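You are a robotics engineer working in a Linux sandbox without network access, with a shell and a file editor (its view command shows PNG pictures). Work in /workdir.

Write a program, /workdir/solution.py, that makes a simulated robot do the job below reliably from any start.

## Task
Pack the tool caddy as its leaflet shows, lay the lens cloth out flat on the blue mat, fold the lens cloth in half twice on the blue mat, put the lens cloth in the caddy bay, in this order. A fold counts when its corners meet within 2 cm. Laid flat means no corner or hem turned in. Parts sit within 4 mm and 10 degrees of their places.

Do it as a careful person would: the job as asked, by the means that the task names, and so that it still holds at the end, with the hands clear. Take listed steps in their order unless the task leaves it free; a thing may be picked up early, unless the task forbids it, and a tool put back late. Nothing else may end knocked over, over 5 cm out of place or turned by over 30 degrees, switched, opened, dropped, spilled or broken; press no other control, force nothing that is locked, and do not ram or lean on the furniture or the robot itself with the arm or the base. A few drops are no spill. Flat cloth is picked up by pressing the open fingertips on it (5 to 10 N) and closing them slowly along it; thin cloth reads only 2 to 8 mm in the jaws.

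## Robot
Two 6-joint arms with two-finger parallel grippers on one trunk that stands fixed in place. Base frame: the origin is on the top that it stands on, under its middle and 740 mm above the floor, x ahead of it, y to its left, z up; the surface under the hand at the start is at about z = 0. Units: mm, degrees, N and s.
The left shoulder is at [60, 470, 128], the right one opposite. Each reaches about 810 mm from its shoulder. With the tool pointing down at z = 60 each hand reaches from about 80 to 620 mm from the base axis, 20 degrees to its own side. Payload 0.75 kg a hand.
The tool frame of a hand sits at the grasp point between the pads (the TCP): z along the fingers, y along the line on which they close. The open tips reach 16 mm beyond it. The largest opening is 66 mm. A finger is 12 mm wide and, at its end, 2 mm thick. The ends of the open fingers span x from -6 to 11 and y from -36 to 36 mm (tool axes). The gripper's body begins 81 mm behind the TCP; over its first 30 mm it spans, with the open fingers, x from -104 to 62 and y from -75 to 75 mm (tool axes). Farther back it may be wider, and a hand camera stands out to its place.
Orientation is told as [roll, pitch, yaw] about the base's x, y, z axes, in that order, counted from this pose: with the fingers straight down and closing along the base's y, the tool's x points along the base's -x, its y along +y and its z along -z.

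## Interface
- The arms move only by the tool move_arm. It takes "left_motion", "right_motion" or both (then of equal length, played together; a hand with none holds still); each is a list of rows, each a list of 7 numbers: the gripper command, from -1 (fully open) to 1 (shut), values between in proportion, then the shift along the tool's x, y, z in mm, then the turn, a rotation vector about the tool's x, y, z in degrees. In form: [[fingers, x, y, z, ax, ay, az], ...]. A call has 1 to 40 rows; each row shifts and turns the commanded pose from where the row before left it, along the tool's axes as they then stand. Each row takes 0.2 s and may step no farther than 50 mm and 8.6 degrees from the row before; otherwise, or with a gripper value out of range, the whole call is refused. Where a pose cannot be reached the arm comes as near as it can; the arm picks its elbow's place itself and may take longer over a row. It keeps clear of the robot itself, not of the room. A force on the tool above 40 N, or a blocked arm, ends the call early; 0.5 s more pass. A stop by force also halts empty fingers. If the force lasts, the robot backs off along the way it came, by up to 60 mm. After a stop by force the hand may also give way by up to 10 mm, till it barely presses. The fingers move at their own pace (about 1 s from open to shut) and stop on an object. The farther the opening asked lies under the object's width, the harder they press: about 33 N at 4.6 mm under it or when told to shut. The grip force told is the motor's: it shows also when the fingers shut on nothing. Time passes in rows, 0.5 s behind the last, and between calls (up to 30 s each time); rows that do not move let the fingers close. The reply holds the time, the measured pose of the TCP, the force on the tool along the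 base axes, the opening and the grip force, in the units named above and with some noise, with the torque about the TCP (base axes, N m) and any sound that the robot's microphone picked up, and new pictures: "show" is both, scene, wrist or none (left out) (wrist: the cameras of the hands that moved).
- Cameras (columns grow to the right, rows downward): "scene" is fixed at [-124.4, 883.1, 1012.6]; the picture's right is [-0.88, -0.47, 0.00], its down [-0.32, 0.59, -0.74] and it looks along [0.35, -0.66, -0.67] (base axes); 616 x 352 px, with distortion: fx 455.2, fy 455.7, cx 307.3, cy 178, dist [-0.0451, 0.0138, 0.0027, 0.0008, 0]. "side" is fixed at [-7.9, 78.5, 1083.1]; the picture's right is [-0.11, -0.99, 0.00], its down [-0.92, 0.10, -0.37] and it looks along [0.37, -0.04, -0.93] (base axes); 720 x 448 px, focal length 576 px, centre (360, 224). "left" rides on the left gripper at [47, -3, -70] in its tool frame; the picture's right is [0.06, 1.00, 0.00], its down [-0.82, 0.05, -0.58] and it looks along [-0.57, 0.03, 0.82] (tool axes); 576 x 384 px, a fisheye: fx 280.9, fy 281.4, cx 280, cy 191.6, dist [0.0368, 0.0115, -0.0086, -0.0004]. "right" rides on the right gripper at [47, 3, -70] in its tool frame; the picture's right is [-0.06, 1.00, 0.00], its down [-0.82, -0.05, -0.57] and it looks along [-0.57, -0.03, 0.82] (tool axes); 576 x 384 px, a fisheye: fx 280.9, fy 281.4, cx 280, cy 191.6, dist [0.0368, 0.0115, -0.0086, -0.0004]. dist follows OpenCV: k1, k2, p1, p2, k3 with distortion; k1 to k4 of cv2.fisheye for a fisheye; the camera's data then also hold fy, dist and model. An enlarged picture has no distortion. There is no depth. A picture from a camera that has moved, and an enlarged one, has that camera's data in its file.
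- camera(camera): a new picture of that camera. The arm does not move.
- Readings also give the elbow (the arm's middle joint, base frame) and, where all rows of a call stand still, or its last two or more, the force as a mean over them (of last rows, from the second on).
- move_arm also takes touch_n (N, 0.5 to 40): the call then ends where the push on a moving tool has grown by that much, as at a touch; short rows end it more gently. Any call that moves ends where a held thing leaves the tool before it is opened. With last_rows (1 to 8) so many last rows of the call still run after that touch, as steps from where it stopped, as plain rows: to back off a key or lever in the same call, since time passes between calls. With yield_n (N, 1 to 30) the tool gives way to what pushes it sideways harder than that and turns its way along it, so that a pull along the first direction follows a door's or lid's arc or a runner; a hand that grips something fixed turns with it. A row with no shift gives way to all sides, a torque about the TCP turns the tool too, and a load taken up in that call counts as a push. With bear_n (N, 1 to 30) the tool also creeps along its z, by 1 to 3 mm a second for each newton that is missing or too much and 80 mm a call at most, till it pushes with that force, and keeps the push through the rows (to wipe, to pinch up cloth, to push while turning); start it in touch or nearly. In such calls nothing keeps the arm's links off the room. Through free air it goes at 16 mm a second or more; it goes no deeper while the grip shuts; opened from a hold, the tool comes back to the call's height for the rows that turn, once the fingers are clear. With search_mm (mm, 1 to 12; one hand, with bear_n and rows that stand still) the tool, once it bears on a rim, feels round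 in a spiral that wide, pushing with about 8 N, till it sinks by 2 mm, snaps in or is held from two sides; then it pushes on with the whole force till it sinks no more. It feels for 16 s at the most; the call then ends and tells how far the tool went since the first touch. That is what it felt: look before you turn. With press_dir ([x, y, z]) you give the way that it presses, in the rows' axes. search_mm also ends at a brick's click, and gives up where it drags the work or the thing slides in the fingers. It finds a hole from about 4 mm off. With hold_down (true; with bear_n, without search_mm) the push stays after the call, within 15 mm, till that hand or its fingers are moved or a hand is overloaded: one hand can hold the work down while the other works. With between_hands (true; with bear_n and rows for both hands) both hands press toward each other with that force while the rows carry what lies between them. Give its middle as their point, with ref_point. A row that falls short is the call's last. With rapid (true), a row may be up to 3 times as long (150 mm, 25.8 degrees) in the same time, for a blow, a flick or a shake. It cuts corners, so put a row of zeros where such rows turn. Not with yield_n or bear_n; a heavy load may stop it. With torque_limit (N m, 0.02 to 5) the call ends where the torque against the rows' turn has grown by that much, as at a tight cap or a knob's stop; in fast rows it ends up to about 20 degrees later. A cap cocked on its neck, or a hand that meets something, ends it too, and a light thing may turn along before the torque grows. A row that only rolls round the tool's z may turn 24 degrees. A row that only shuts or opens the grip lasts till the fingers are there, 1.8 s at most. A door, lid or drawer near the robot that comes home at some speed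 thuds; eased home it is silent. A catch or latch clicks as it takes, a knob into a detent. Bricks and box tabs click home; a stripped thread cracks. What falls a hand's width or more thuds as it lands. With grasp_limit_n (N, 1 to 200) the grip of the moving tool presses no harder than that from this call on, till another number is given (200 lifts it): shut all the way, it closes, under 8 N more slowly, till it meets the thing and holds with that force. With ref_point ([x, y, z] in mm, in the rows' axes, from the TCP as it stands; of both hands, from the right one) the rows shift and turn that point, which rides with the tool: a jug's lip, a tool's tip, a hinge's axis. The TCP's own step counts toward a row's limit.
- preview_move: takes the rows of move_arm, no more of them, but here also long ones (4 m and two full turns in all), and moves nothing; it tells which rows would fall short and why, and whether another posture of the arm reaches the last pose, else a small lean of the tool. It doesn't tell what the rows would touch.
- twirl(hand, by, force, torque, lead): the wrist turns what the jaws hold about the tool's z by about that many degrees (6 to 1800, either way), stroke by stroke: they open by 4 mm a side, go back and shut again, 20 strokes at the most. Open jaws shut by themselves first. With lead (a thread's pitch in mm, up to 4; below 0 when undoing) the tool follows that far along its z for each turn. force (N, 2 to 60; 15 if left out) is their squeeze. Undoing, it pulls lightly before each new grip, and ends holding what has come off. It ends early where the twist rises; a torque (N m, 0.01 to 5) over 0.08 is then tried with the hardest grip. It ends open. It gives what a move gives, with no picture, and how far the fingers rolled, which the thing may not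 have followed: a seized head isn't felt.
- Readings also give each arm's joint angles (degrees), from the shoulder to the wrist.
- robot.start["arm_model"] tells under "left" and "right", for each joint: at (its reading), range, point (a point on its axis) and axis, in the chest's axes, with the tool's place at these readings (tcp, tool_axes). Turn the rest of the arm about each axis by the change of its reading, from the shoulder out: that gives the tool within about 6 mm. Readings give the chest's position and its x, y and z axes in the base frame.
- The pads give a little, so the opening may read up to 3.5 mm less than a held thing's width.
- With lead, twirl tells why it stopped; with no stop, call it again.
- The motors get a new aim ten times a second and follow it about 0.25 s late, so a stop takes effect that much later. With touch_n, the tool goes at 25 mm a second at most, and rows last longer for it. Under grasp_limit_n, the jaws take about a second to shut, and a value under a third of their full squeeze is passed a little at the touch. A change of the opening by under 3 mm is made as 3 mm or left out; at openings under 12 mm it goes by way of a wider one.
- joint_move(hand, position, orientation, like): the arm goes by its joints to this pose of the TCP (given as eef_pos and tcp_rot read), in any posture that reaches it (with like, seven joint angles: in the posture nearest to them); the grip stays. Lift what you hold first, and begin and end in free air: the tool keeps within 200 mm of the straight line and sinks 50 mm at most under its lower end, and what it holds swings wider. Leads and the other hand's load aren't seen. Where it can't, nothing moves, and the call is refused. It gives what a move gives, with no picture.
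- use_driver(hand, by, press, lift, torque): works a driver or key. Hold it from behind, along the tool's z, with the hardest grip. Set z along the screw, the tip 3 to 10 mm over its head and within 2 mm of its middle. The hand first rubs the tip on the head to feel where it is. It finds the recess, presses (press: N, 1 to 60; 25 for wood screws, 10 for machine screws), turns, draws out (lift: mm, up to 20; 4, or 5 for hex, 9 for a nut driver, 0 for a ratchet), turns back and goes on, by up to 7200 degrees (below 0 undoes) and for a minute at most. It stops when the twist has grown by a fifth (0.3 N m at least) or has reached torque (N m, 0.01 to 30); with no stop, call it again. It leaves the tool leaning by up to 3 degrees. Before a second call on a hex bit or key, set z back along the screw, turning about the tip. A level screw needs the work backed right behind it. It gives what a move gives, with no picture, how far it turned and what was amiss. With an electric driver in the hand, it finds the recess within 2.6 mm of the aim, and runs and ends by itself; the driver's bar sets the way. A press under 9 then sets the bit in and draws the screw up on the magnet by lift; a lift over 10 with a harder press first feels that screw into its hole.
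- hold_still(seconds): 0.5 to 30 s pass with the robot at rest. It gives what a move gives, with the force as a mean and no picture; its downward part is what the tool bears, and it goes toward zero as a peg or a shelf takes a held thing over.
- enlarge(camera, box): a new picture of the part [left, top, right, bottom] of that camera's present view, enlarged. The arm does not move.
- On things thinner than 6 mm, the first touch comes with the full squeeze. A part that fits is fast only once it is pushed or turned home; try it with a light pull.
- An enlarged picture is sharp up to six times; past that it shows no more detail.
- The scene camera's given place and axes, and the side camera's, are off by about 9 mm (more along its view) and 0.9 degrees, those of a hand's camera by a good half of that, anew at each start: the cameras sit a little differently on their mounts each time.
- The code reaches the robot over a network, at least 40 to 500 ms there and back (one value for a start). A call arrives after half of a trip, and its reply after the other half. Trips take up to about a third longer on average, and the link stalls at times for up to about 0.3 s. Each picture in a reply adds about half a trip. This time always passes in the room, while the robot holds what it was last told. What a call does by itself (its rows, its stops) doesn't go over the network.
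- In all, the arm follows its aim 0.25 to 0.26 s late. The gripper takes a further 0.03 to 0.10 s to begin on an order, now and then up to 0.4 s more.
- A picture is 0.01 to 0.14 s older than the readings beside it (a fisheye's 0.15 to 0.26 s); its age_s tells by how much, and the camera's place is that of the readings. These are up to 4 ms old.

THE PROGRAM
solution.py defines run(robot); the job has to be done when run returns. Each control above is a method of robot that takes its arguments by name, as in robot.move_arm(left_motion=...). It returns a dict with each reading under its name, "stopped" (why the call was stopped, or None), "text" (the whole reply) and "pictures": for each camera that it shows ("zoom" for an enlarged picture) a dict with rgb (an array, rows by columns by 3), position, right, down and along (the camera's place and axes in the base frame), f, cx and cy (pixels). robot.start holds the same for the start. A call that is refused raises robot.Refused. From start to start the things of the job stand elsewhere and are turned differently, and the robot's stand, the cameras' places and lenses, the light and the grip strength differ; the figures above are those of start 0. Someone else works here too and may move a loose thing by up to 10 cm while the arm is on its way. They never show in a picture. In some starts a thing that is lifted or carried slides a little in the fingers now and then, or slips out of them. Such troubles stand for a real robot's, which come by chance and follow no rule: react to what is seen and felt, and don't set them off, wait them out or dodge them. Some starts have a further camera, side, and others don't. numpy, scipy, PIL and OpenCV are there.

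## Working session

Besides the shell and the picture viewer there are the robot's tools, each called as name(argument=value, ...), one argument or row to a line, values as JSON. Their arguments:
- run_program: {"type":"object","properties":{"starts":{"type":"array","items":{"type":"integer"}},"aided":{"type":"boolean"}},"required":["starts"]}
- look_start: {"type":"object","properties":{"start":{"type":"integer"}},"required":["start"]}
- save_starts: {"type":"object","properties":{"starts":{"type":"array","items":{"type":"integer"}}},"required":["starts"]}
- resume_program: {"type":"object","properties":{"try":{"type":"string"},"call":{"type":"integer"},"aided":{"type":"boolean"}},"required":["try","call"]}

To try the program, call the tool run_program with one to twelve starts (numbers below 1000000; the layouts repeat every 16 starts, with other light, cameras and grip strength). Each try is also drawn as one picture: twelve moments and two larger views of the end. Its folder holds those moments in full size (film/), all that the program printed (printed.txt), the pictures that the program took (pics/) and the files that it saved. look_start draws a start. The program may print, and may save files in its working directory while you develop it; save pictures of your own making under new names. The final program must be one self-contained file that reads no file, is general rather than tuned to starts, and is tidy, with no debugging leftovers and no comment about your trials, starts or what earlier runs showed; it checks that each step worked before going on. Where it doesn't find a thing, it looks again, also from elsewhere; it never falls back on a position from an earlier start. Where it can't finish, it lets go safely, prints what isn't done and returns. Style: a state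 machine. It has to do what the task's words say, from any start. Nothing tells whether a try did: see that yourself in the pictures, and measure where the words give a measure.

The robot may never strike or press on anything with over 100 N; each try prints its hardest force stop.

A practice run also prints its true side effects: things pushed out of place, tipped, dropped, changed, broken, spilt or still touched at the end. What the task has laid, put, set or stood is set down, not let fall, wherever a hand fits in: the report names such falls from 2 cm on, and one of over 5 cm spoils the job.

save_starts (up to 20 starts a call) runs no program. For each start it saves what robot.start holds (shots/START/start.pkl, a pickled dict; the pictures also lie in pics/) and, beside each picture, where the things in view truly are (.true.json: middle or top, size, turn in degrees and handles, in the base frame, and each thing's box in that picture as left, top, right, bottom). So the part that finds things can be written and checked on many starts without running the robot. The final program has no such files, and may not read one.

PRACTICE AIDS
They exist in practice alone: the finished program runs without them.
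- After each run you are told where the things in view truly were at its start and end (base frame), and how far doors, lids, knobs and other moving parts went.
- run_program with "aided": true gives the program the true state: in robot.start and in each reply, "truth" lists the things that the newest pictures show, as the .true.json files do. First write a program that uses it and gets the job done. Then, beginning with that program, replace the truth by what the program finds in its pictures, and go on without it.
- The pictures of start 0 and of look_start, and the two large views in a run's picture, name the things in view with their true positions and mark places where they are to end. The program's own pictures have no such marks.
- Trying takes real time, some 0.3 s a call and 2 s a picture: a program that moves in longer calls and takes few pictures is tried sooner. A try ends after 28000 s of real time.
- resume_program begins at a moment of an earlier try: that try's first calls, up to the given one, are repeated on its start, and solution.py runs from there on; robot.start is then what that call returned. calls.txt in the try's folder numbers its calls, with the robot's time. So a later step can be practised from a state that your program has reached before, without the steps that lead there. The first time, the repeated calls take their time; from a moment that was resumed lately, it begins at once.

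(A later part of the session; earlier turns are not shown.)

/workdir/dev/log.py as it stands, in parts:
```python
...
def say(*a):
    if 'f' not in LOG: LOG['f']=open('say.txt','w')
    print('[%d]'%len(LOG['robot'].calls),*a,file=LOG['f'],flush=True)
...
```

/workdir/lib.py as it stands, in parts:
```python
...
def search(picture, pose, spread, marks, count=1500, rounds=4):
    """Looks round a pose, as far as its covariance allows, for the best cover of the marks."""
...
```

run_program(
  starts=[68,69,70,71,72,73,74,75,76,77,78,79],
  aided=true,
)

```text
start 68: the program ran to its end; ended at 984 s after 343 calls; force stops 0; side effects: none; picture: runs/046_start68/film.png
truly, at the start (base frame, mm): solder pump middle [493.0, -336.0, 11.0], turned -108.0 degrees; tip pack middle [681.0, -432.0, 17.0], turned -110.0 degrees; pocket multimeter middle [138.0, -254.0, 15.0], turned 172.0 degrees; meter battery middle [424.0, -335.0, 24.0], turned 77.0 degrees; meter battery middle [664.0, -505.0, 24.0], turned 47.0 degrees; flux bottle middle [621.0, -559.0, 39.0], turned -159.0 degrees; solder spool middle [341.0, -307.0, 15.0], turned -98.0 degrees; tip cleaner middle [235.0, -310.0, 14.0], turned 118.0 degrees; wire spool middle [517.0, -540.0, 17.0], turned -167.0 degrees; wire spool middle [473.0, -474.0, 17.0], turned -99.0 degrees; lens cloth middle [300.0, -533.0, 11.0], its own corners [[177.0, -484.0, 1.0], [188.0, -598.0, 1.0], [426.0, -559.0, 1.0], [413.0, -481.0, 1.0]], 42% lying open; blue mat top [370.0, 140.0, 2.0], turned -90.0 degrees; caddy bay top [482.0, -140.0, 7.0], turned -90.0 degrees; brown mailer right back ear middle [401.0, 502.0, 2.0], turned to 0.0 degrees (shut 90.0, open 0.0); brown mailer right wall top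 middle [320.0, 460.0, 2.0], turned to 0.0 degrees (shut 90.0, open 0.0); brown mailer right outer wall middle [320.0, 493.0, 2.0], turned to -0.0 degrees (shut 90.0, open 0.0)
truly, at the end (base frame, mm): solder pump middle [240.0, -117.0, 23.0], turned -90.0 degrees; tip pack middle [238.0, -216.0, 29.0], turned -90.0 degrees; pocket multimeter middle [293.0, -89.0, 27.0], turned -90.0 degrees; meter battery middle [294.0, -182.0, 36.0], turned 90.0 degrees; meter battery middle [294.0, -150.0, 36.0], turned 90.0 degrees; flux bottle middle [295.0, -218.0, 51.0], turned -108.0 degrees; solder spool middle [362.0, -65.0, 27.0], turned -68.0 degrees; tip cleaner middle [361.0, -120.0, 26.0], turned 128.0 degrees; wire spool middle [361.0, -170.0, 29.0], turned -118.0 degrees; wire spool middle [362.0, -218.0, 29.0], turned -50.0 degrees; lens cloth middle [469.0, -98.0, 13.0], its own corners [[528.0, -38.0, 17.0], [521.0, -62.0, 22.0], [508.0, -38.0, 18.0], [515.0, -41.0, 24.0]], 25% lying open; blue mat top [370.0, 140.0, 2.0], turned -90.0 degrees; caddy bay top [482.0, -140.0, 7.0], turned -90.0 degrees; brown mailer right inner wall middle [320.0, 428.0, 2.0], turned to 0.0 degrees (shut 90.0, open 0.0); brown mailer right wall top middle [320.0, 460.0, 2.0], turned to 0.0 degrees (shut 90.0, open 0.0); relay box middle [270.0, 345.0, 11.0], turned -90.0 degrees
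truly, parts that move: brown mailer right back ear turns from 90 (shut) to 0 (open) degrees: 0 at the start, 0 to 0 on the way, 0 at the end; brown mailer right wall top turns from 90 (shut) to 0 (open) degrees: 0 at the start, 0 to 0 on the way, 0 at the end; brown mailer right outer wall turns from 90 (shut) to 0 (open) degrees: -0 at the start, -0 to -0 on the way, -0 at the end; brown mailer right inner wall turns from 90 (shut) to 0 (open) degrees: 0 at the start, 0 to 0 on the way, 0 at the end
{'left battery': 2, 'turn over': 2} 983

start 69: the program ran to its end; ended at 1027 s after 358 calls; force stops 1, the hardest at 40 N; side effects: none; picture: runs/046_start69/film.png
truly, at the start (base frame, mm): solder pump middle [439.0, -313.0, 11.0], turned -93.0 degrees; tip pack middle [447.0, -495.0, 17.0], turned -10.0 degrees; pocket multimeter middle [310.0, -254.0, 15.0], turned -165.0 degrees; meter battery middle [184.0, -344.0, 24.0], turned -108.0 degrees; meter battery middle [538.0, -531.0, 24.0], turned 104.0 degrees; flux bottle middle [673.0, -387.0, 39.0], turned -160.0 degrees; solder spool middle [126.0, -315.0, 15.0], turned 118.0 degrees; tip cleaner middle [508.0, -291.0, 14.0], turned -162.0 degrees; wire spool middle [527.0, -421.0, 17.0], turned -87.0 degrees; wire spool middle [576.0, -388.0, 17.0], turned 83.0 degrees; lens cloth middle [298.0, -471.0, 12.0], its own corners [[179.0, -413.0, 1.0], [182.0, -527.0, 1.0], [422.0, -507.0, 1.0], [414.0, -427.0, 1.0]], 42% lying open; blue mat top [370.0, 190.0, 2.0], turned -90.0 degrees; caddy bay top [482.0, -90.0, 7.0], turned -90.0 degrees; diode box middle [380.0, 395.0, 11.0], turned -86.0 degrees; brown mailer right inner wall middle [320.0, 478.0, 2.0], turned to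 0.0 degrees (shut 90.0, open 0.0); brown mailer right back ear middle [401.0, 552.0, 2.0], turned to 0.0 degrees (shut 90.0, open 0.0)
truly, at the end (base frame, mm): solder pump middle [239.0, -67.0, 23.0], turned -91.0 degrees; tip pack middle [238.0, -167.0, 29.0], turned 90.0 degrees; pocket multimeter middle [295.0, -38.0, 27.0], turned -90.0 degrees; meter battery middle [294.0, -131.0, 36.0], turned -91.0 degrees; meter battery middle [295.0, -99.0, 36.0], turned -90.0 degrees; flux bottle middle [294.0, -169.0, 51.0], turned -110.0 degrees; solder spool middle [362.0, -15.0, 27.0], turned 108.0 degrees; tip cleaner middle [363.0, -68.0, 26.0], turned -126.0 degrees; wire spool middle [361.0, -120.0, 29.0], turned -32.0 degrees; wire spool middle [362.0, -167.0, 29.0], turned 133.0 degrees; lens cloth middle [465.0, -51.0, 13.0], its own corners [[516.0, 12.0, 9.0], [505.0, -8.0, 13.0], [501.0, 12.0, 26.0], [500.0, 12.0, 22.0]], 26% lying open; blue mat top [370.0, 190.0, 2.0], turned -90.0 degrees; caddy bay top [482.0, -90.0, 7.0], turned -90.0 degrees; relay box middle [270.0, 395.0, 11.0], turned -90.0 degrees; brown mailer right inner wall middle [320.0, 478.0, 2.0], turned to 0.0 degrees (shut 90.0, open 0.0); diode box middle [380.0, 395.0, 11.0], turned -86.0 degrees
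truly, parts that move: brown mailer right inner wall turns from 90 (shut) to 0 (open) degrees: 0 at the start, 0 to 0 on the way, 0 at the end; brown mailer right back ear turns from 90 (shut) to 0 (open) degrees: 0 at the start, 0 to 0 on the way, 0 at the end
{'multimeter*': 2} 1027

start 70: the program ran to its end; ended at 1139 s after 338 calls; force stops 0; side effects: none; picture: runs/046_start70/film.png
truly, at the start (base frame, mm): solder pump middle [428.0, -392.0, 11.0], turned 4.0 degrees; tip pack middle [570.0, -544.0, 17.0], turned -81.0 degrees; pocket multimeter middle [75.0, -260.0, 15.0], turned -152.0 degrees; meter battery middle [547.0, -495.0, 24.0], turned -94.0 degrees; meter battery middle [462.0, -331.0, 24.0], turned 77.0 degrees; flux bottle middle [492.0, -504.0, 39.0], turned -119.0 degrees; solder spool middle [250.0, -359.0, 15.0], turned 111.0 degrees; tip cleaner middle [645.0, -440.0, 14.0], turned 8.0 degrees; wire spool middle [361.0, -333.0, 17.0], turned -117.0 degrees; wire spool middle [706.0, -495.0, 17.0], turned 53.0 degrees; lens cloth middle [325.0, -540.0, 11.0], its own corners [[203.0, -491.0, 1.0], [212.0, -603.0, 1.0], [452.0, -571.0, 1.0], [439.0, -493.0, 1.0]], 42% lying open; blue mat top [370.0, 90.0, 2.0], turned -90.0 degrees; caddy bay top [482.0, -190.0, 7.0], turned -90.0 degrees; tool caddy middle [392.0, -190.0, 14.0], turned -90.0 degrees; relay box middle [270.0, 295.0, 11.0], turned -90.0 degrees; diode box middle [380.0, 295.0, 11.0], turned -86.0 degrees
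truly, at the end (base frame, mm): solder pump middle [240.0, -168.0, 23.0], turned -90.0 degrees; tip pack middle [240.0, -267.0, 29.0], turned -89.0 degrees; pocket multimeter middle [294.0, -138.0, 27.0], turned -90.0 degrees; meter battery middle [293.0, -201.0, 36.0], turned -90.0 degrees; meter battery middle [294.0, -231.0, 36.0], turned 90.0 degrees; flux bottle middle [294.0, -269.0, 51.0], turned -69.0 degrees; solder spool middle [362.0, -115.0, 27.0], turned -120.0 degrees; tip cleaner middle [361.0, -170.0, 26.0], turned 58.0 degrees; wire spool middle [362.0, -219.0, 29.0], turned -107.0 degrees; wire spool middle [361.0, -268.0, 29.0], turned 84.0 degrees; lens cloth middle [477.0, -144.0, 13.0], its own corners [[534.0, -88.0, 11.0], [511.0, -94.0, 25.0], [537.0, -88.0, 15.0], [523.0, -91.0, 20.0]], 25% lying open; blue mat top [370.0, 90.0, 2.0], turned -90.0 degrees; caddy bay top [482.0, -190.0, 7.0], turned -90.0 degrees; brown mailer right outer wall middle [320.0, 443.0, 2.0], turned to -0.0 degrees (shut 90.0, open 0.0); brown mailer right wall top middle [320.0, 410.0, 2.0], turned to 0.0 degrees (shut 90.0, open 0.0); brown mailer right inner wall middle [320.0, 378.0, 2.0], turned to 0.0 degrees (shut 90.0, open 0.0)
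truly, parts that move: brown mailer right outer wall turns from 90 (shut) to 0 (open) degrees: -0 at the start, -0 to -0 on the way, -0 at the end; brown mailer right wall top turns from 90 (shut) to 0 (open) degrees: 0 at the start, 0 to 0 on the way, 0 at the end; brown mailer right inner wall turns from 90 (shut) to 0 (open) degrees: 0 at the start, 0 to 0 on the way, 0 at the end
{'smooth': 2} 1139

start 71: the program ran to its end; ended at 1123 s after 366 calls; force stops 0; side effects: none; picture: runs/046_start71/film.png
truly, at the start (base frame, mm): solder pump middle [439.0, -334.0, 11.0], turned 82.0 degrees; tip pack middle [306.0, -396.0, 17.0], turned 36.0 degrees; pocket multimeter middle [261.0, -314.0, 15.0], turned -94.0 degrees; meter battery middle [509.0, -326.0, 24.0], turned 45.0 degrees; meter battery middle [357.0, -298.0, 24.0], turned 82.0 degrees; flux bottle middle [641.0, -431.0, 39.0], turned 127.0 degrees; solder spool middle [94.0, -228.0, 15.0], turned 65.0 degrees; tip cleaner middle [370.0, -390.0, 14.0], turned 106.0 degrees; wire spool middle [550.0, -503.0, 17.0], turned -24.0 degrees; wire spool middle [115.0, -356.0, 17.0], turned 94.0 degrees; lens cloth middle [378.0, -514.0, 11.0], its own corners [[261.0, -452.0, 1.0], [260.0, -566.0, 1.0], [501.0, -552.0, 1.0], [495.0, -473.0, 1.0]], 42% lying open; blue mat top [370.0, 140.0, 2.0], turned -90.0 degrees; caddy bay top [482.0, -140.0, 7.0], turned -90.0 degrees; brown mailer right back ear middle [402.0, 501.0, 2.0], turned to 0.0 degrees (shut 90.0, open 0.0); brown mailer right wall top middle [320.0, 460.0, 2.0], turned to 0.0 degrees (shut 90.0, open 0.0); brown mailer right outer wall middle [320.0, 492.0, 2.0], turned to -0.0 degrees (shut 90.0, open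 0.0)
truly, at the end (base frame, mm): solder pump middle [238.0, -119.0, 24.0], turned -90.0 degrees; tip pack middle [238.0, -217.0, 29.0], turned 90.0 degrees; pocket multimeter middle [295.0, -88.0, 27.0], turned -90.0 degrees; meter battery middle [294.0, -150.0, 36.0], turned 90.0 degrees; meter battery middle [294.0, -182.0, 36.0], turned 90.0 degrees; flux bottle middle [293.0, -220.0, 51.0], turned 178.0 degrees; solder spool middle [361.0, -65.0, 27.0], turned 34.0 degrees; tip cleaner middle [361.0, -120.0, 26.0], turned 136.0 degrees; wire spool middle [362.0, -169.0, 29.0], turned 26.0 degrees; wire spool middle [362.0, -216.0, 29.0], turned 44.0 degrees; lens cloth middle [483.0, -96.0, 13.0], its own corners [[528.0, -39.0, 8.0], [521.0, -48.0, 34.0], [542.0, -39.0, 8.0], [526.0, -44.0, 18.0]], 26% lying open; blue mat top [370.0, 140.0, 2.0], turned -90.0 degrees; caddy bay top [482.0, -140.0, 7.0], turned -90.0 degrees; brown mailer right inner wall middle [320.0, 428.0, 2.0], turned to 0.0 degrees (shut 90.0, open 0.0); brown mailer right wall top middle [320.0, 460.0, 2.0], turned to 0.0 degrees (shut 90.0, open 0.0); brown mailer right outer wall middle [320.0, 492.0, 2.0], turned to -0.0 degrees (shut 90.0, open 0.0)
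truly, parts that move: brown mailer right back ear turns from 90 (shut) to 0 (open) degrees: 0 at the start, 0 to 0 on the way, 0 at the end; brown mailer right wall top turns from 90 (shut) to 0 (open) degrees: 0 at the start, 0 to 0 on the way, 0 at the end; brown mailer right outer wall turns from 90 (shut) to 0 (open) degrees: -0 at the start, -0 to -0 on the way, -0 at the end; brown mailer right inner wall turns from 90 (shut) to 0 (open) degrees: 0 at the start, 0 to 0 on the way, 0 at the end
{'black spool': 3, 'second fold': 3} 1123

start 72: the program ran to its end; ended at 1105 s after 360 calls; force stops 0; side effects: none; picture: runs/046_start72/film.png
truly, at the start (base frame, mm): solder pump middle [470.0, -367.0, 11.0], turned 78.0 degrees; tip pack middle [584.0, -387.0, 17.0], turned -149.0 degrees; pocket multimeter middle [124.0, -284.0, 15.0], turned 83.0 degrees; meter battery middle [560.0, -307.0, 24.0], turned -111.0 degrees; meter battery middle [500.0, -496.0, 24.0], turned 76.0 degrees; flux bottle middle [313.0, -312.0, 39.0], turned 57.0 degrees; solder spool middle [238.0, -386.0, 15.0], turned 105.0 degrees; tip cleaner middle [534.0, -448.0, 14.0], turned 95.0 degrees; wire spool middle [319.0, -378.0, 17.0], turned -98.0 degrees; wire spool middle [373.0, -300.0, 17.0], turned -118.0 degrees; lens cloth middle [325.0, -490.0, 11.0], its own corners [[203.0, -441.0, 1.0], [212.0, -553.0, 1.0], [451.0, -521.0, 1.0], [439.0, -443.0, 1.0]], 42% lying open; blue mat top [370.0, 140.0, 2.0], turned -90.0 degrees; caddy bay top [482.0, -140.0, 7.0], turned -90.0 degrees; brown mailer right back ear middle [401.0, 502.0, 2.0], turned to 0.0 degrees (shut 90.0, open 0.0); brown mailer right wall top middle [320.0, 460.0,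 2.0], turned to 0.0 degrees (shut 90.0, open 0.0); brown mailer right outer wall middle [320.0, 493.0, 2.0], turned to -0.0 degrees (shut 90.0, open 0.0)
truly, at the end (base frame, mm): solder pump middle [239.0, -118.0, 23.0], turned -90.0 degrees; tip pack middle [238.0, -218.0, 29.0], turned -90.0 degrees; pocket multimeter middle [295.0, -88.0, 27.0], turned -90.0 degrees; meter battery middle [293.0, -151.0, 36.0], turned -90.0 degrees; meter battery middle [293.0, -181.0, 36.0], turned 90.0 degrees; flux bottle middle [295.0, -218.0, 51.0], turned 67.0 degrees; solder spool middle [362.0, -65.0, 27.0], turned 134.0 degrees; tip cleaner middle [362.0, -119.0, 26.0], turned 146.0 degrees; wire spool middle [363.0, -168.0, 29.0], turned -28.0 degrees; wire spool middle [362.0, -217.0, 29.0], turned -89.0 degrees; lens cloth middle [486.0, -100.0, 14.0], its own corners [[550.0, -46.0, 8.0], [531.0, -66.0, 15.0], [545.0, -34.0, 29.0], [540.0, -44.0, 18.0]], 26% lying open; blue mat top [370.0, 140.0, 2.0], turned -90.0 degrees; caddy bay top [482.0, -140.0, 7.0], turned -90.0 degrees; brown mailer right inner wall middle [320.0, 428.0, 2.0], turned to 0.0 degrees (shut 90.0, open 0.0); brown mailer right wall top middle [320.0, 460.0, 2.0], turned to 0.0 degrees (shut 90.0, open 0.0); brown mailer right outer wall middle [320.0, 493.0, 2.0], turned to -0.0 degrees (shut 90.0, open 0.0)
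truly, parts that move: brown mailer right back ear turns from 90 (shut) to 0 (open) degrees: 0 at the start, 0 to 0 on the way, 0 at the end; brown mailer right wall top turns from 90 (shut) to 0 (open) degrees: 0 at the start, 0 to 0 on the way, 0 at the end; brown mailer right outer wall turns from 90 (shut) to 0 (open) degrees: -0 at the start, -0 to -0 on the way, -0 at the end; brown mailer right inner wall turns from 90 (shut) to 0 (open) degrees: 0 at the start, 0 to 0 on the way, 0 at the end
{} 1104

start 73: the program ran to its end; ended at 1062 s after 368 calls; force stops 1, the hardest at 40 N; side effects: none; picture: runs/046_start73/film.png
truly, at the start (base frame, mm): solder pump middle [666.0, -552.0, 11.0], turned -173.0 degrees; tip pack middle [323.0, -399.0, 17.0], turned -56.0 degrees; pocket multimeter middle [221.0, -340.0, 15.0], turned -83.0 degrees; meter battery middle [703.0, -411.0, 24.0], turned 19.0 degrees; meter battery middle [469.0, -289.0, 24.0], turned 171.0 degrees; flux bottle middle [572.0, -417.0, 39.0], turned 147.0 degrees; solder spool middle [321.0, -322.0, 15.0], turned -98.0 degrees; tip cleaner middle [405.0, -302.0, 14.0], turned 167.0 degrees; wire spool middle [474.0, -343.0, 17.0], turned 62.0 degrees; wire spool middle [107.0, -250.0, 17.0], turned 90.0 degrees; lens cloth middle [342.0, -510.0, 11.0], its own corners [[214.0, -480.0, 1.0], [240.0, -589.0, 1.0], [471.0, -519.0, 1.0], [447.0, -444.0, 1.0]], 42% lying open; blue mat top [370.0, 140.0, 2.0], turned -90.0 degrees; caddy bay top [482.0, -140.0, 7.0], turned -90.0 degrees; brown mailer right back ear middle [401.0, 502.0, 2.0], turned to 0.0 degrees (shut 90.0, open 0.0); brown mailer right wall top middle [320.0, 460.0, 2.0], turned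 to 0.0 degrees (shut 90.0, open 0.0); brown mailer right outer wall middle [320.0, 493.0, 2.0], turned to -0.0 degrees (shut 90.0, open 0.0)
truly, at the end (base frame, mm): solder pump middle [239.0, -118.0, 24.0], turned -90.0 degrees; tip pack middle [239.0, -217.0, 29.0], turned -90.0 degrees; pocket multimeter middle [293.0, -89.0, 27.0], turned -90.0 degrees; meter battery middle [294.0, -150.0, 36.0], turned 89.0 degrees; meter battery middle [294.0, -181.0, 36.0], turned -91.0 degrees; flux bottle middle [295.0, -219.0, 51.0], turned 177.0 degrees; solder spool middle [362.0, -65.0, 27.0], turned -68.0 degrees; tip cleaner middle [363.0, -118.0, 26.0], turned 175.0 degrees; wire spool middle [362.0, -169.0, 29.0], turned 72.0 degrees; wire spool middle [363.0, -216.0, 29.0], turned 60.0 degrees; lens cloth middle [330.0, 51.0, 10.0], its own corners [[219.0, 106.0, 3.0], [417.0, 26.0, 3.0], [413.0, 112.0, 3.0], [218.0, 110.0, 10.0]], 41% lying open; blue mat top [370.0, 140.0, 2.0], turned -90.0 degrees; caddy bay top [482.0, -140.0, 7.0], turned -90.0 degrees; tool caddy middle [392.0, -140.0, 14.0], turned -90.0 degrees; caddy leaflet middle [692.0, -113.0, 133.0], turned -90.0 degrees; clock leaflet middle [638.0, 100.0, 713.0], turned -90.0 degrees
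truly, parts that move: brown mailer right back ear turns from 90 (shut) to 0 (open) degrees: 0 at the start, 0 to 0 on the way, 0 at the end; brown mailer right wall top turns from 90 (shut) to 0 (open) degrees: 0 at the start, 0 to 0 on the way, 0 at the end; brown mailer right outer wall turns from 90 (shut) to 0 (open) degrees: -0 at the start, -0 to -0 on the way, -0 at the end; brown mailer right inner wall turns from 90 (shut) to 0 (open) degrees: 0 at the start, 0 to 0 on the way, 0 at the end
FAILED the cloth could not be folded a second time
{'right battery': 2, 'right battery*': 3, 'fold twice': 5} 1062

start 74: the program ran to its end; ended at 1065 s after 345 calls; force stops 0; side effects: none; picture: runs/046_start74/film.png
truly, at the start (base frame, mm): solder pump middle [454.0, -391.0, 11.0], turned -110.0 degrees; tip pack middle [676.0, -612.0, 17.0], turned -11.0 degrees; pocket multimeter middle [246.0, -396.0, 15.0], turned -95.0 degrees; meter battery middle [545.0, -490.0, 24.0], turned -90.0 degrees; meter battery middle [504.0, -570.0, 24.0], turned 35.0 degrees; flux bottle middle [529.0, -356.0, 39.0], turned 111.0 degrees; solder spool middle [171.0, -322.0, 15.0], turned -121.0 degrees; tip cleaner middle [320.0, -366.0, 14.0], turned -164.0 degrees; wire spool middle [383.0, -432.0, 17.0], turned -123.0 degrees; wire spool middle [643.0, -500.0, 17.0], turned -51.0 degrees; lens cloth middle [322.0, -588.0, 11.0], its own corners [[198.0, -543.0, 1.0], [211.0, -655.0, 1.0], [449.0, -612.0, 1.0], [433.0, -534.0, 1.0]], 42% lying open; blue mat top [370.0, 90.0, 2.0], turned -90.0 degrees; caddy bay top [482.0, -190.0, 7.0], turned -90.0 degrees; tool caddy middle [392.0, -190.0, 14.0], turned -90.0 degrees; relay box middle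 [270.0, 295.0, 11.0], turned -90.0 degrees; diode box middle [380.0, 295.0, 11.0], turned -86.0 degrees
truly, at the end (base frame, mm): solder pump middle [454.0, -391.0, 11.0], turned -110.0 degrees; tip pack middle [738.0, -604.0, 17.0], turned -12.0 degrees; pocket multimeter middle [294.0, -137.0, 27.0], turned -90.0 degrees; meter battery middle [294.0, -200.0, 36.0], turned -90.0 degrees; meter battery middle [294.0, -231.0, 36.0], turned 90.0 degrees; flux bottle middle [295.0, -268.0, 51.0], turned 140.0 degrees; solder spool middle [361.0, -116.0, 27.0], turned -132.0 degrees; tip cleaner middle [361.0, -170.0, 26.0], turned -133.0 degrees; wire spool middle [361.0, -219.0, 29.0], turned -73.0 degrees; wire spool middle [361.0, -267.0, 29.0], turned -26.0 degrees; lens cloth middle [485.0, -143.0, 12.0], its own corners [[546.0, -90.0, 14.0], [536.0, -100.0, 37.0], [546.0, -88.0, 14.0], [536.0, -92.0, 14.0]], 25% lying open; blue mat top [370.0, 90.0, 2.0], turned -90.0 degrees; caddy bay top [482.0, -190.0, 7.0], turned -90.0 degrees; brown mailer right outer wall middle [320.0, 442.0, 2.0], turned to -0.0 degrees (shut 90.0, open 0.0); brown mailer right wall top middle [320.0, 410.0, 2.0], turned to 0.0 degrees (shut 90.0, open 0.0); brown mailer right inner wall middle [320.0, 378.0, 2.0], turned to 0.0 degrees (shut 90.0, open 0.0)
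truly, parts that move: brown mailer right outer wall turns from 90 (shut) to 0 (open) degrees: -0 at the start, -0 to -0 on the way, -0 at the end; brown mailer right wall top turns from 90 (shut) to 0 (open) degrees: 0 at the start, 0 to 0 on the way, 0 at the end; brown mailer right inner wall turns from 90 (shut) to 0 (open) degrees: 0 at the start, 0 to 0 on the way, 0 at the end
FAILED there is no way to pick up the tip pack
{'multimeter*': 2, 'tip pack': 2, 'turn over': 2} 1065

start 75: the program ran to its end; ended at 1032 s after 354 calls; force stops 0; side effects: none; picture: runs/046_start75/film.png
truly, at the start (base frame, mm): solder pump middle [515.0, -421.0, 11.0], turned -103.0 degrees; tip pack middle [507.0, -288.0, 17.0], turned 39.0 degrees; pocket multimeter middle [235.0, -405.0, 15.0], turned -176.0 degrees; meter battery middle [461.0, -546.0, 24.0], turned 19.0 degrees; meter battery middle [437.0, -305.0, 24.0], turned -179.0 degrees; flux bottle middle [627.0, -496.0, 39.0], turned 161.0 degrees; solder spool middle [362.0, -303.0, 15.0], turned 58.0 degrees; tip cleaner middle [428.0, -408.0, 14.0], turned -114.0 degrees; wire spool middle [698.0, -419.0, 17.0], turned 56.0 degrees; wire spool middle [146.0, -327.0, 17.0], turned 158.0 degrees; lens cloth middle [325.0, -490.0, 11.0], its own corners [[203.0, -441.0, 1.0], [212.0, -553.0, 1.0], [451.0, -521.0, 1.0], [439.0, -443.0, 1.0]], 42% lying open; blue mat top [370.0, 140.0, 2.0], turned -90.0 degrees; caddy bay top [482.0, -140.0, 7.0], turned -90.0 degrees; tool caddy middle [392.0, -140.0, 14.0], turned -90.0 degrees; relay box middle [270.0, 345.0, 11.0], turned -90.0 degrees; diode box middle [380.0, 345.0, 11.0], turned -86.0 degrees
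truly, at the end (base frame, mm): solder pump middle [238.0, -117.0, 23.0], turned -90.0 degrees; tip pack middle [238.0, -216.0, 29.0], turned 90.0 degrees; pocket multimeter middle [294.0, -88.0, 27.0], turned -90.0 degrees; meter battery middle [293.0, -181.0, 36.0], turned 90.0 degrees; meter battery middle [293.0, -150.0, 36.0], turned -89.0 degrees; flux bottle middle [293.0, -218.0, 51.0], turned -150.0 degrees; solder spool middle [362.0, -65.0, 27.0], turned 88.0 degrees; tip cleaner middle [363.0, -119.0, 26.0], turned -104.0 degrees; wire spool middle [361.0, -169.0, 29.0], turned 105.0 degrees; wire spool middle [361.0, -218.0, 29.0], turned 148.0 degrees; lens cloth middle [474.0, -94.0, 13.0], its own corners [[530.0, -38.0, 10.0], [512.0, -49.0, 34.0], [541.0, -38.0, 10.0], [523.0, -38.0, 9.0]], 25% lying open; blue mat top [370.0, 140.0, 2.0], turned -90.0 degrees; caddy bay top [482.0, -140.0, 7.0], turned -90.0 degrees; brown mailer right inner wall middle [320.0, 428.0, 2.0], turned to 0.0 degrees (shut 90.0, open 0.0); brown mailer right wall top middle [320.0, 460.0, 2.0], turned to 0.0 degrees (shut 90.0, open 0.0); brown mailer right outer wall middle [320.0, 493.0, 2.0], turned to -0.0 degrees (shut 90.0, open 0.0)
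truly, parts that move: brown mailer right inner wall turns from 90 (shut) to 0 (open) degrees: 0 at the start, 0 to 0 on the way, 0 at the end; brown mailer right wall top turns from 90 (shut) to 0 (open) degrees: 0 at the start, 0 to 0 on the way, 0 at the end; brown mailer right outer wall turns from 90 (shut) to 0 (open) degrees: -0 at the start, -0 to -0 on the way, -0 at the end
{'fold twice': 2} 1032

start 76: the program ran to its end; ended at 1091 s after 376 calls; force stops 0; side effects: none; picture: runs/046_start76/film.png
truly, at the start (base frame, mm): solder pump middle [542.0, -578.0, 11.0], turned 16.0 degrees; tip pack middle [547.0, -420.0, 17.0], turned 83.0 degrees; pocket multimeter middle [87.0, -278.0, 15.0], turned 59.0 degrees; meter battery middle [470.0, -421.0, 24.0], turned -86.0 degrees; meter battery middle [501.0, -354.0, 24.0], turned 104.0 degrees; flux bottle middle [258.0, -342.0, 39.0], turned -131.0 degrees; solder spool middle [408.0, -321.0, 15.0], turned 68.0 degrees; tip cleaner middle [233.0, -406.0, 14.0], turned -5.0 degrees; wire spool middle [524.0, -304.0, 17.0], turned 17.0 degrees; wire spool middle [327.0, -391.0, 17.0], turned -122.0 degrees; lens cloth middle [300.0, -511.0, 12.0], its own corners [[175.0, -471.0, 1.0], [192.0, -582.0, 1.0], [428.0, -531.0, 1.0], [410.0, -453.0, 1.0]], 42% lying open; blue mat top [370.0, 140.0, 2.0], turned -90.0 degrees; caddy bay top [482.0, -140.0, 7.0], turned -90.0 degrees; tool caddy middle [392.0, -140.0, 14.0], turned -90.0 degrees; relay box middle [270.0, 345.0, 11.0], turned -90.0 degrees; diode box middle [380.0, 345.0, 11.0], turned -86.0 degrees
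truly, at the end (base frame, mm): solder pump middle [238.0, -117.0, 23.0], turned -90.0 degrees; tip pack middle [239.0, -217.0, 29.0], turned 90.0 degrees; pocket multimeter middle [294.0, -88.0, 27.0], turned -90.0 degrees; meter battery middle [294.0, -181.0, 36.0], turned -90.0 degrees; meter battery middle [295.0, -149.0, 36.0], turned 90.0 degrees; flux bottle middle [294.0, -218.0, 51.0], turned -121.0 degrees; solder spool middle [362.0, -65.0, 27.0], turned 98.0 degrees; tip cleaner middle [363.0, -118.0, 26.0], turned 25.0 degrees; wire spool middle [362.0, -169.0, 29.0], turned 47.0 degrees; wire spool middle [362.0, -216.0, 29.0], turned -93.0 degrees; lens cloth middle [485.0, -94.0, 12.0], its own corners [[549.0, -39.0, 23.0], [540.0, -38.0, 8.0], [538.0, -40.0, 13.0], [526.0, -38.0, 19.0]], 24% lying open; blue mat top [370.0, 140.0, 2.0], turned -90.0 degrees; caddy bay top [482.0, -140.0, 7.0], turned -90.0 degrees; brown mailer right inner wall middle [320.0, 428.0, 2.0], turned to 0.0 degrees (shut 90.0, open 0.0); brown mailer right wall top middle [320.0, 460.0, 2.0], turned to 0.0 degrees (shut 90.0, open 0.0); brown mailer right outer wall middle [320.0, 493.0, 2.0], turned to -0.0 degrees (shut 90.0, open 0.0)
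truly, parts that move: brown mailer right inner wall turns from 90 (shut) to 0 (open) degrees: 0 at the start, 0 to 0 on the way, 0 at the end; brown mailer right wall top turns from 90 (shut) to 0 (open) degrees: 0 at the start, 0 to 0 on the way, 0 at the end; brown mailer right outer wall turns from 90 (shut) to 0 (open) degrees: -0 at the start, -0 to -0 on the way, -0 at the end
{'turn over': 2, 'second fold': 2} 1091

start 77: the program ran to its end; ended at 1377 s after 439 calls; force stops 0; side effects: none; picture: runs/046_start77/film.png
truly, at the start (base frame, mm): solder pump middle [306.0, -391.0, 11.0], turned -167.0 degrees; tip pack middle [590.0, -460.0, 17.0], turned 45.0 degrees; pocket multimeter middle [135.0, -301.0, 15.0], turned -106.0 degrees; meter battery middle [492.0, -474.0, 24.0], turned -98.0 degrees; meter battery middle [478.0, -556.0, 24.0], turned 100.0 degrees; flux bottle middle [468.0, -330.0, 39.0], turned -45.0 degrees; solder spool middle [303.0, -312.0, 15.0], turned -129.0 degrees; tip cleaner middle [470.0, -399.0, 14.0], turned -158.0 degrees; wire spool middle [542.0, -550.0, 17.0], turned 160.0 degrees; wire spool middle [397.0, -315.0, 17.0], turned 171.0 degrees; lens cloth middle [301.0, -526.0, 11.0], its own corners [[181.0, -470.0, 1.0], [186.0, -584.0, 1.0], [426.0, -559.0, 1.0], [417.0, -482.0, 1.0]], 42% lying open; blue mat top [370.0, 140.0, 2.0], turned -90.0 degrees; caddy bay top [482.0, -140.0, 7.0], turned -90.0 degrees; brown mailer right back ear middle [401.0, 502.0, 2.0], turned to 0.0 degrees (shut 90.0, open 0.0); brown mailer right wall top middle [320.0, 460.0, 2.0], turned to 0.0 degrees (shut 90.0, open 0.0); brown mailer right outer wall middle [320.0, 493.0, 2.0], turned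 to -0.0 degrees (shut 90.0, open 0.0)
truly, at the end (base frame, mm): solder pump middle [258.0, -137.0, 23.0], turned -103.0 degrees; tip pack middle [237.0, -234.0, 29.0], turned 78.0 degrees; pocket multimeter middle [318.0, -121.0, 27.0], turned -102.0 degrees; meter battery middle [304.0, -180.0, 36.0], turned -102.0 degrees; meter battery middle [299.0, -211.0, 36.0], turned 78.0 degrees; flux bottle middle [290.0, -248.0, 51.0], turned -26.0 degrees; solder spool middle [389.0, -111.0, 27.0], turned -111.0 degrees; tip cleaner middle [377.0, -164.0, 26.0], turned -116.0 degrees; wire spool middle [367.0, -213.0, 29.0], turned -160.0 degrees; wire spool middle [359.0, -260.0, 29.0], turned 170.0 degrees; lens cloth middle [379.0, 12.0, 8.0], its own corners [[284.0, 99.0, 6.0], [357.0, -35.0, 7.0], [324.0, -45.0, 15.0], [314.0, 97.0, 11.0]], 36% lying open; blue mat top [370.0, 140.0, 2.0], turned -90.0 degrees; caddy bay top [491.0, -211.0, 7.0], turned -102.0 degrees; caddy leaflet middle [695.0, -130.0, 133.0], turned -90.0 degrees; brown mailer right inner wall middle [320.0, 428.0, 2.0], turned to 0.0 degrees (shut 90.0, open 0.0); brown mailer right wall top middle [320.0, 460.0, 2.0], turned to 0.0 degrees (shut 90.0, open 0.0)
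truly, parts that move: brown mailer right back ear turns from 90 (shut) to 0 (open) degrees: 0 at the start, 0 to 0 on the way, 0 at the end; brown mailer right wall top turns from 90 (shut) to 0 (open) degrees: 0 at the start, 0 to 0 on the way, 0 at the end; brown mailer right outer wall turns from 90 (shut) to 0 (open) degrees: -0 at the start, -0 to -0 on the way, -0 at the end; brown mailer right inner wall turns from 90 (shut) to 0 (open) degrees: 0 at the start, 0 to 0 on the way, 0 at the end
FAILED the cloth hangs out of its bay
{'survey': 2, 'tip cleaner': 3, 'first fold': 3, 'fold twice': 4, 'draw in': 4} 1376

start 78: the program ran to its end; ended at 1094 s after 373 calls; force stops 0; side effects: none; picture: runs/046_start78/film.png
truly, at the start (base frame, mm): solder pump middle [496.0, -362.0, 11.0], turned -86.0 degrees; tip pack middle [363.0, -299.0, 17.0], turned 78.0 degrees; pocket multimeter middle [131.0, -189.0, 15.0], turned -59.0 degrees; meter battery middle [634.0, -433.0, 24.0], turned -83.0 degrees; meter battery middle [579.0, -488.0, 24.0], turned -126.0 degrees; flux bottle middle [416.0, -305.0, 39.0], turned 49.0 degrees; solder spool middle [164.0, -296.0, 15.0], turned -92.0 degrees; tip cleaner middle [393.0, -405.0, 14.0], turned -141.0 degrees; wire spool middle [554.0, -356.0, 17.0], turned -2.0 degrees; wire spool middle [642.0, -568.0, 17.0], turned 12.0 degrees; lens cloth middle [301.0, -527.0, 11.0], its own corners [[187.0, -462.0, 1.0], [182.0, -575.0, 1.0], [423.0, -572.0, 1.0], [420.0, -494.0, 1.0]], 42% lying open; blue mat top [370.0, 140.0, 2.0], turned -90.0 degrees; caddy bay top [482.0, -140.0, 7.0], turned -90.0 degrees; brown mailer right back ear middle [402.0, 501.0, 2.0], turned to 0.0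 degrees (shut 90.0, open 0.0); brown mailer right wall top middle [320.0, 460.0, 2.0], turned to 0.0 degrees (shut 90.0, open 0.0); brown mailer right outer wall middle [320.0, 492.0, 2.0], turned to -0.0 degrees (shut 90.0, open 0.0)
truly, at the end (base frame, mm): solder pump middle [240.0, -116.0, 23.0], turned -90.0 degrees; tip pack middle [239.0, -218.0, 29.0], turned 91.0 degrees; pocket multimeter middle [294.0, -89.0, 27.0], turned -90.0 degrees; meter battery middle [293.0, -151.0, 36.0], turned -90.0 degrees; meter battery middle [294.0, -182.0, 36.0], turned -90.0 degrees; flux bottle middle [293.0, -220.0, 51.0], turned 78.0 degrees; solder spool middle [362.0, -65.0, 27.0], turned -103.0 degrees; tip cleaner middle [361.0, -119.0, 26.0], turned -111.0 degrees; wire spool middle [362.0, -170.0, 29.0], turned 67.0 degrees; wire spool middle [362.0, -216.0, 29.0], turned 63.0 degrees; lens cloth middle [480.0, -93.0, 12.0], its own corners [[531.0, -38.0, 8.0], [533.0, -43.0, 30.0], [506.0, -46.0, 10.0], [524.0, -38.0, 23.0]], 24% lying open; blue mat top [370.0, 140.0, 2.0], turned -90.0 degrees; caddy bay top [482.0, -140.0, 7.0], turned -90.0 degrees; brown mailer right inner wall middle [320.0, 428.0, 2.0], turned to 0.0 degrees (shut 90.0, open 0.0); brown mailer right wall top middle [320.0, 460.0, 2.0], turned to 0.0 degrees (shut 90.0, open 0.0); brown mailer right outer wall middle [320.0, 492.0, 2.0], turned to -0.0 degrees (shut 90.0, open 0.0)
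truly, parts that move: brown mailer right back ear turns from 90 (shut) to 0 (open) degrees: 0 at the start, 0 to 0 on the way, 0 at the end; brown mailer right wall top turns from 90 (shut) to 0 (open) degrees: 0 at the start, 0 to 0 on the way, 0 at the end; brown mailer right outer wall turns from 90 (shut) to 0 (open) degrees: -0 at the start, -0 to -0 on the way, -0 at the end; brown mailer right inner wall turns from 90 (shut) to 0 (open) degrees: 0 at the start, 0 to 0 on the way, 0 at the end
{'left battery*': 2, 'multimeter*': 2} 1093

start 79: the program ran to its end; ended at 1090 s after 345 calls; force stops 0; side effects: none; picture: runs/046_start79/film.png
truly, at the start (base frame, mm): solder pump middle [483.0, -425.0, 11.0], turned 87.0 degrees; tip pack middle [420.0, -367.0, 17.0], turned -88.0 degrees; pocket multimeter middle [269.0, -393.0, 15.0], turned 170.0 degrees; meter battery middle [558.0, -426.0, 24.0], turned 104.0 degrees; meter battery middle [578.0, -537.0, 24.0], turned 144.0 degrees; flux bottle middle [309.0, -314.0, 39.0], turned 110.0 degrees; solder spool middle [180.0, -410.0, 15.0], turned -86.0 degrees; tip cleaner middle [43.0, -196.0, 14.0], turned -36.0 degrees; wire spool middle [431.0, -304.0, 17.0], turned -90.0 degrees; wire spool middle [355.0, -380.0, 17.0], turned -19.0 degrees; lens cloth middle [325.0, -490.0, 11.0], its own corners [[203.0, -441.0, 1.0], [212.0, -554.0, 1.0], [451.0, -521.0, 1.0], [439.0, -444.0, 1.0]], 42% lying open; blue mat top [370.0, 140.0, 2.0], turned -90.0 degrees; caddy bay top [482.0, -140.0, 7.0], turned -90.0 degrees; brown mailer right back ear middle [402.0, 501.0, 2.0], turned to 0.0 degrees (shut 90.0, open 0.0); brown mailer right wall top middle [320.0, 460.0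, 2.0], turned to 0.0 degrees (shut 90.0, open 0.0); brown mailer right outer wall middle [320.0, 492.0, 2.0], turned to -0.0 degrees (shut 90.0, open 0.0)
truly, at the end (base frame, mm): solder pump middle [239.0, -117.0, 23.0], turned -91.0 degrees; tip pack middle [240.0, -217.0, 29.0], turned -89.0 degrees; pocket multimeter middle [294.0, -88.0, 27.0], turned -90.0 degrees; meter battery middle [294.0, -181.0, 36.0], turned 90.0 degrees; meter battery middle [295.0, -149.0, 36.0], turned -90.0 degrees; flux bottle middle [295.0, -218.0, 51.0], turned 120.0 degrees; solder spool middle [362.0, -65.0, 27.0], turned -79.0 degrees; tip cleaner middle [361.0, -120.0, 26.0], turned -86.0 degrees; wire spool middle [361.0, -170.0, 29.0], turned -80.0 degrees; wire spool middle [363.0, -216.0, 29.0], turned 11.0 degrees; lens cloth middle [478.0, -99.0, 13.0], its own corners [[526.0, -38.0, 8.0], [525.0, -41.0, 22.0], [540.0, -38.0, 21.0], [526.0, -40.0, 9.0]], 26% lying open; blue mat top [370.0, 140.0, 2.0], turned -90.0 degrees; caddy bay top [482.0, -140.0, 7.0], turned -90.0 degrees; brown mailer right inner wall middle [320.0, 428.0, 2.0], turned to 0.0 degrees (shut 90.0, open 0.0); brown mailer right wall top middle [320.0, 460.0, 2.0], turned to 0.0 degrees (shut 90.0, open 0.0); brown mailer right outer wall middle [320.0, 492.0, 2.0], turned to -0.0 degrees (shut 90.0, open 0.0)
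truly, parts that move: brown mailer right back ear turns from 90 (shut) to 0 (open) degrees: 0 at the start, 0 to 0 on the way, 0 at the end; brown mailer right wall top turns from 90 (shut) to 0 (open) degrees: 0 at the start, 0 to 0 on the way, 0 at the end; brown mailer right outer wall turns from 90 (shut) to 0 (open) degrees: -0 at the start, -0 to -0 on the way, -0 at the end; brown mailer right inner wall turns from 90 (shut) to 0 (open) degrees: 0 at the start, 0 to 0 on the way, 0 at the end
{'solder spool': 2} 1090
```

```bash
cd /workdir && cat > res.py <<'E'
"""res.py RUNPREFIX : per start, the true corners at the cloth's stages, in the cloth's terms (beyond, left, z) relative to the bottom corner"""
import sys,glob,re,numpy as np
def C(line):
    m=re.search(r'(-?\d+,-?\d+,-?\d+ ){4}open',line)
    return m and np.array([list(map(int,p.split(','))) for p in m[0].split()[:4]])
def spread(c): return '(%d/%d)'%tuple(max(np.linalg.norm((a-b)[:k]) for a in c for b in c) for k in (2,3))
for d in sorted(glob.glob('runs/'+sys.argv[1]+'*')):
    state=None; out=[]; order=None; flat=None
    for line in open(d+'/say.txt'):
        m=re.search(r'>> (\w+)',line)
        if m: state=m[1]
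        c=C(line)
        if 'FAILED' in line or 'Error' in line: out.append(line.strip()[:50])
        if 'lifts clear False' in line: out.append('X')
        m=re.search(r'nudge \S+ (\S+),0',line)
        if m and state!='smooth': out.append('n'+m[1])
        if c is None or 'overview' not in line: continue
        if state=='inspect':
            k=np.argsort(c[:,0]); n,f=k[:2],k[2:]; order=[n[c[n,1].argmax()],f[c[f,1].argmax()],f[c[f,1].argmin()],n[c[n,1].argmin()]]; flat=re.search(r'open (\S+)',line)[1]
        if order is None: continue
        c=c[order]
        if state=='check_first_fold': out.append('F1 %d,%d,%d %d,%d,%d'%(*(c[3]-c[0]),*(c[2]-c[1])))
        if state in('check_second_fold','square_up','check_bay'):
            e=c-c[0]*(1,1,0); e=e*(-1,1,1) if state=='check_second_fold' else e[:,[1,0,2]]
            out.append({'c':'F2' if 'fold' in state else 'end','s':'bay'}[state[0]]+' z%d '%e[0,2]+' '.join('%d,%d,%d'%tuple(p) for p in e[[3,2,1]])+' '+spread(c))
    print(d[-2:],flat,' | '.join(out))
E
python3 res.py 046
```

```text
68 0.98 n26,45 | F1 -8,-7,0 -9,8,11 | F2 z7 7,-9,5 20,-6,3 4,-11,19 (20/23) | bay z13 1,-11,13 14,-24,8 -32,-6,24 (49/51) | n0,41 | end z17 -3,-13,24 0,-20,18 -24,-6,22 (27/28)
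69 0.99 n-2,73 | F1 -5,-14,14 -10,-55,7 | F2 z3 4,-5,13 1,-4,14 -8,-12,9 (14/15) | bay z9 2,-11,22 4,-15,17 -23,-8,14 (27/28) | n0,40 | end z9 0,-16,22 0,-15,26 -20,-11,13 (22/24)
70 0.96 F1 6,-19,11 -6,15,5 | F2 z3 7,-5,7 14,12,7 11,-12,10 (24/24) | n12,-7 | F2 z3 4,-7,6 10,7,2 9,-16,12 (23/25) | bay z10 0,-9,14 8,3,10 -1,-23,17 (27/28) | n0,54 | end z11 -3,-11,20 0,3,15 -6,-23,25 (26/28)
71 0.96 F1 -5,-1,11 -8,13,10 | F2 z3 6,1,5 30,15,2 24,-18,15 (33/35) | n23,-10 | F2 z3 -3,-5,4 17,14,3 16,-16,14 (30/31) | n18,-5 | F2 z3 -16,-8,4 4,14,4 7,-13,13 (29/29) | n17,3 | F2 z3 -11,-7,4 12,13,4 9,-12,15 (30/30) | bay z8 -11,-3,10 7,13,9 -7,-8,22 (25/28) | n0,47 | end z8 -5,-2,18 0,14,8 -9,-7,34 (22/34)
72 0.97 F1 -7,-7,8 -8,18,7 | n0,-14 | F1 -7,-7,8 -4,11,8 | F2 z3 6,-6,8 16,10,4 6,-9,11 (21/22) | bay z8 5,-10,16 19,-4,15 -18,-20,16 (40/40) | n0,37 | end z8 2,-10,18 12,-5,29 -20,-19,15 (34/37)
73 0.99 F1 -13,-1,5 -13,20,8 | n1,-19 | F1 -6,4,6 -6,9,10 | X | F1 -1,4,7 0,20,0 | X | F1 -1,4,7 -1,43,1 | X | F1 -1,4,7 -5,67,9 | X | F1 -1,4,7 -4,86,0 | [368] FAILED the cloth could not be folded a secon
74 0.96 [145] FAILED there is no way to pick up the tip pa | n9,14 | F1 4,-8,9 -6,6,2 | F2 z4 -4,-7,4 3,7,5 -3,-2,21 (15/19) | bay z12 -4,-8,10 4,2,13 -6,-6,27 (12/18) | n0,52 | end z14 -2,-10,14 2,0,14 -10,-10,37 (15/27)
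75 0.96 F1 -14,-6,7 -7,12,8 | X | F1 -11,-9,6 -11,27,4 | F2 z4 12,-7,5 11,9,4 3,-21,21 (31/35) | bay z10 1,-8,10 1,10,9 -8,-19,27 (30/35) | n1,53 | end z10 0,-7,9 0,11,10 -11,-18,34 (31/39)
76 0.98 F1 -4,-6,11 -10,-11,-3 | F2 z3 2,-2,5 33,-8,5 25,2,5 (33/34) | n20,0 | F2 z3 -1,-2,5 26,-8,5 11,4,9 (27/27) | n14,0 | F2 z3 -8,-1,4 19,-5,8 4,7,10 (27/27) | bay z8 -5,-1,9 5,-4,14 -3,11,14 (17/17) | n0,51 | end z8 -2,-2,13 0,-14,19 -1,9,23 (23/23)
77 0.98 F1 8,3,6 10,-8,12 | n20,6 | F1 20,9,0 10,-8,12 | n20,-5 | F1 23,5,2 10,-8,12 | n19,-4 | F1 19,6,0 10,-8,12 | X | F1 20,5,0 5,3,4 | F1 20,8,-2 6,1,-2 | X | F1 20,8,-2 8,21,-3 | F2 z4 -14,9,4 17,7,15 -4,-12,16 (31/32) | n16,-2 | F2 z5 -20,8,5 6,7,19 -10,-12,9 (26/29) | bay z7 9,26,8 -4,2,19 -20,34,10 (39/39) | n0,-49 | end z7 9,26,8 -4,2,19 -20,34,10 (39/39) | n84,-76 | end z6 -1,31,11 -39,13,18 -52,47,13 (70/70) | n84,-64 | end z6 -2,30,11 -144,41,15 -133,74,7 (152/152) | n84,-64 | end z6 -2,30,11 -144,41,15 -133,74,7 (152/152) | [439] FAILED the cloth hangs out of its bay
78 0.99 F1 -7,-5,12 -25,-27,14 | F2 z3 6,-4,5 -10,-25,5 -3,6,25 (31/37) | bay z8 7,-5,15 -10,-25,10 -10,2,30 (27/33) | n1,48 | end z8 0,-7,23 -8,-25,10 -5,2,30 (27/33)
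79 0.96 F1 -8,-1,-1 -7,17,11 | n-1,-14 | F1 -6,1,1 -4,8,10 | F2 z3 7,0,4 13,12,9 5,-3,9 (17/18) | bay z8 -2,0,9 7,11,14 0,-2,14 (14/15) | n0,45 | end z8 -2,0,9 0,14,21 -3,-1,22 (15/19)
```

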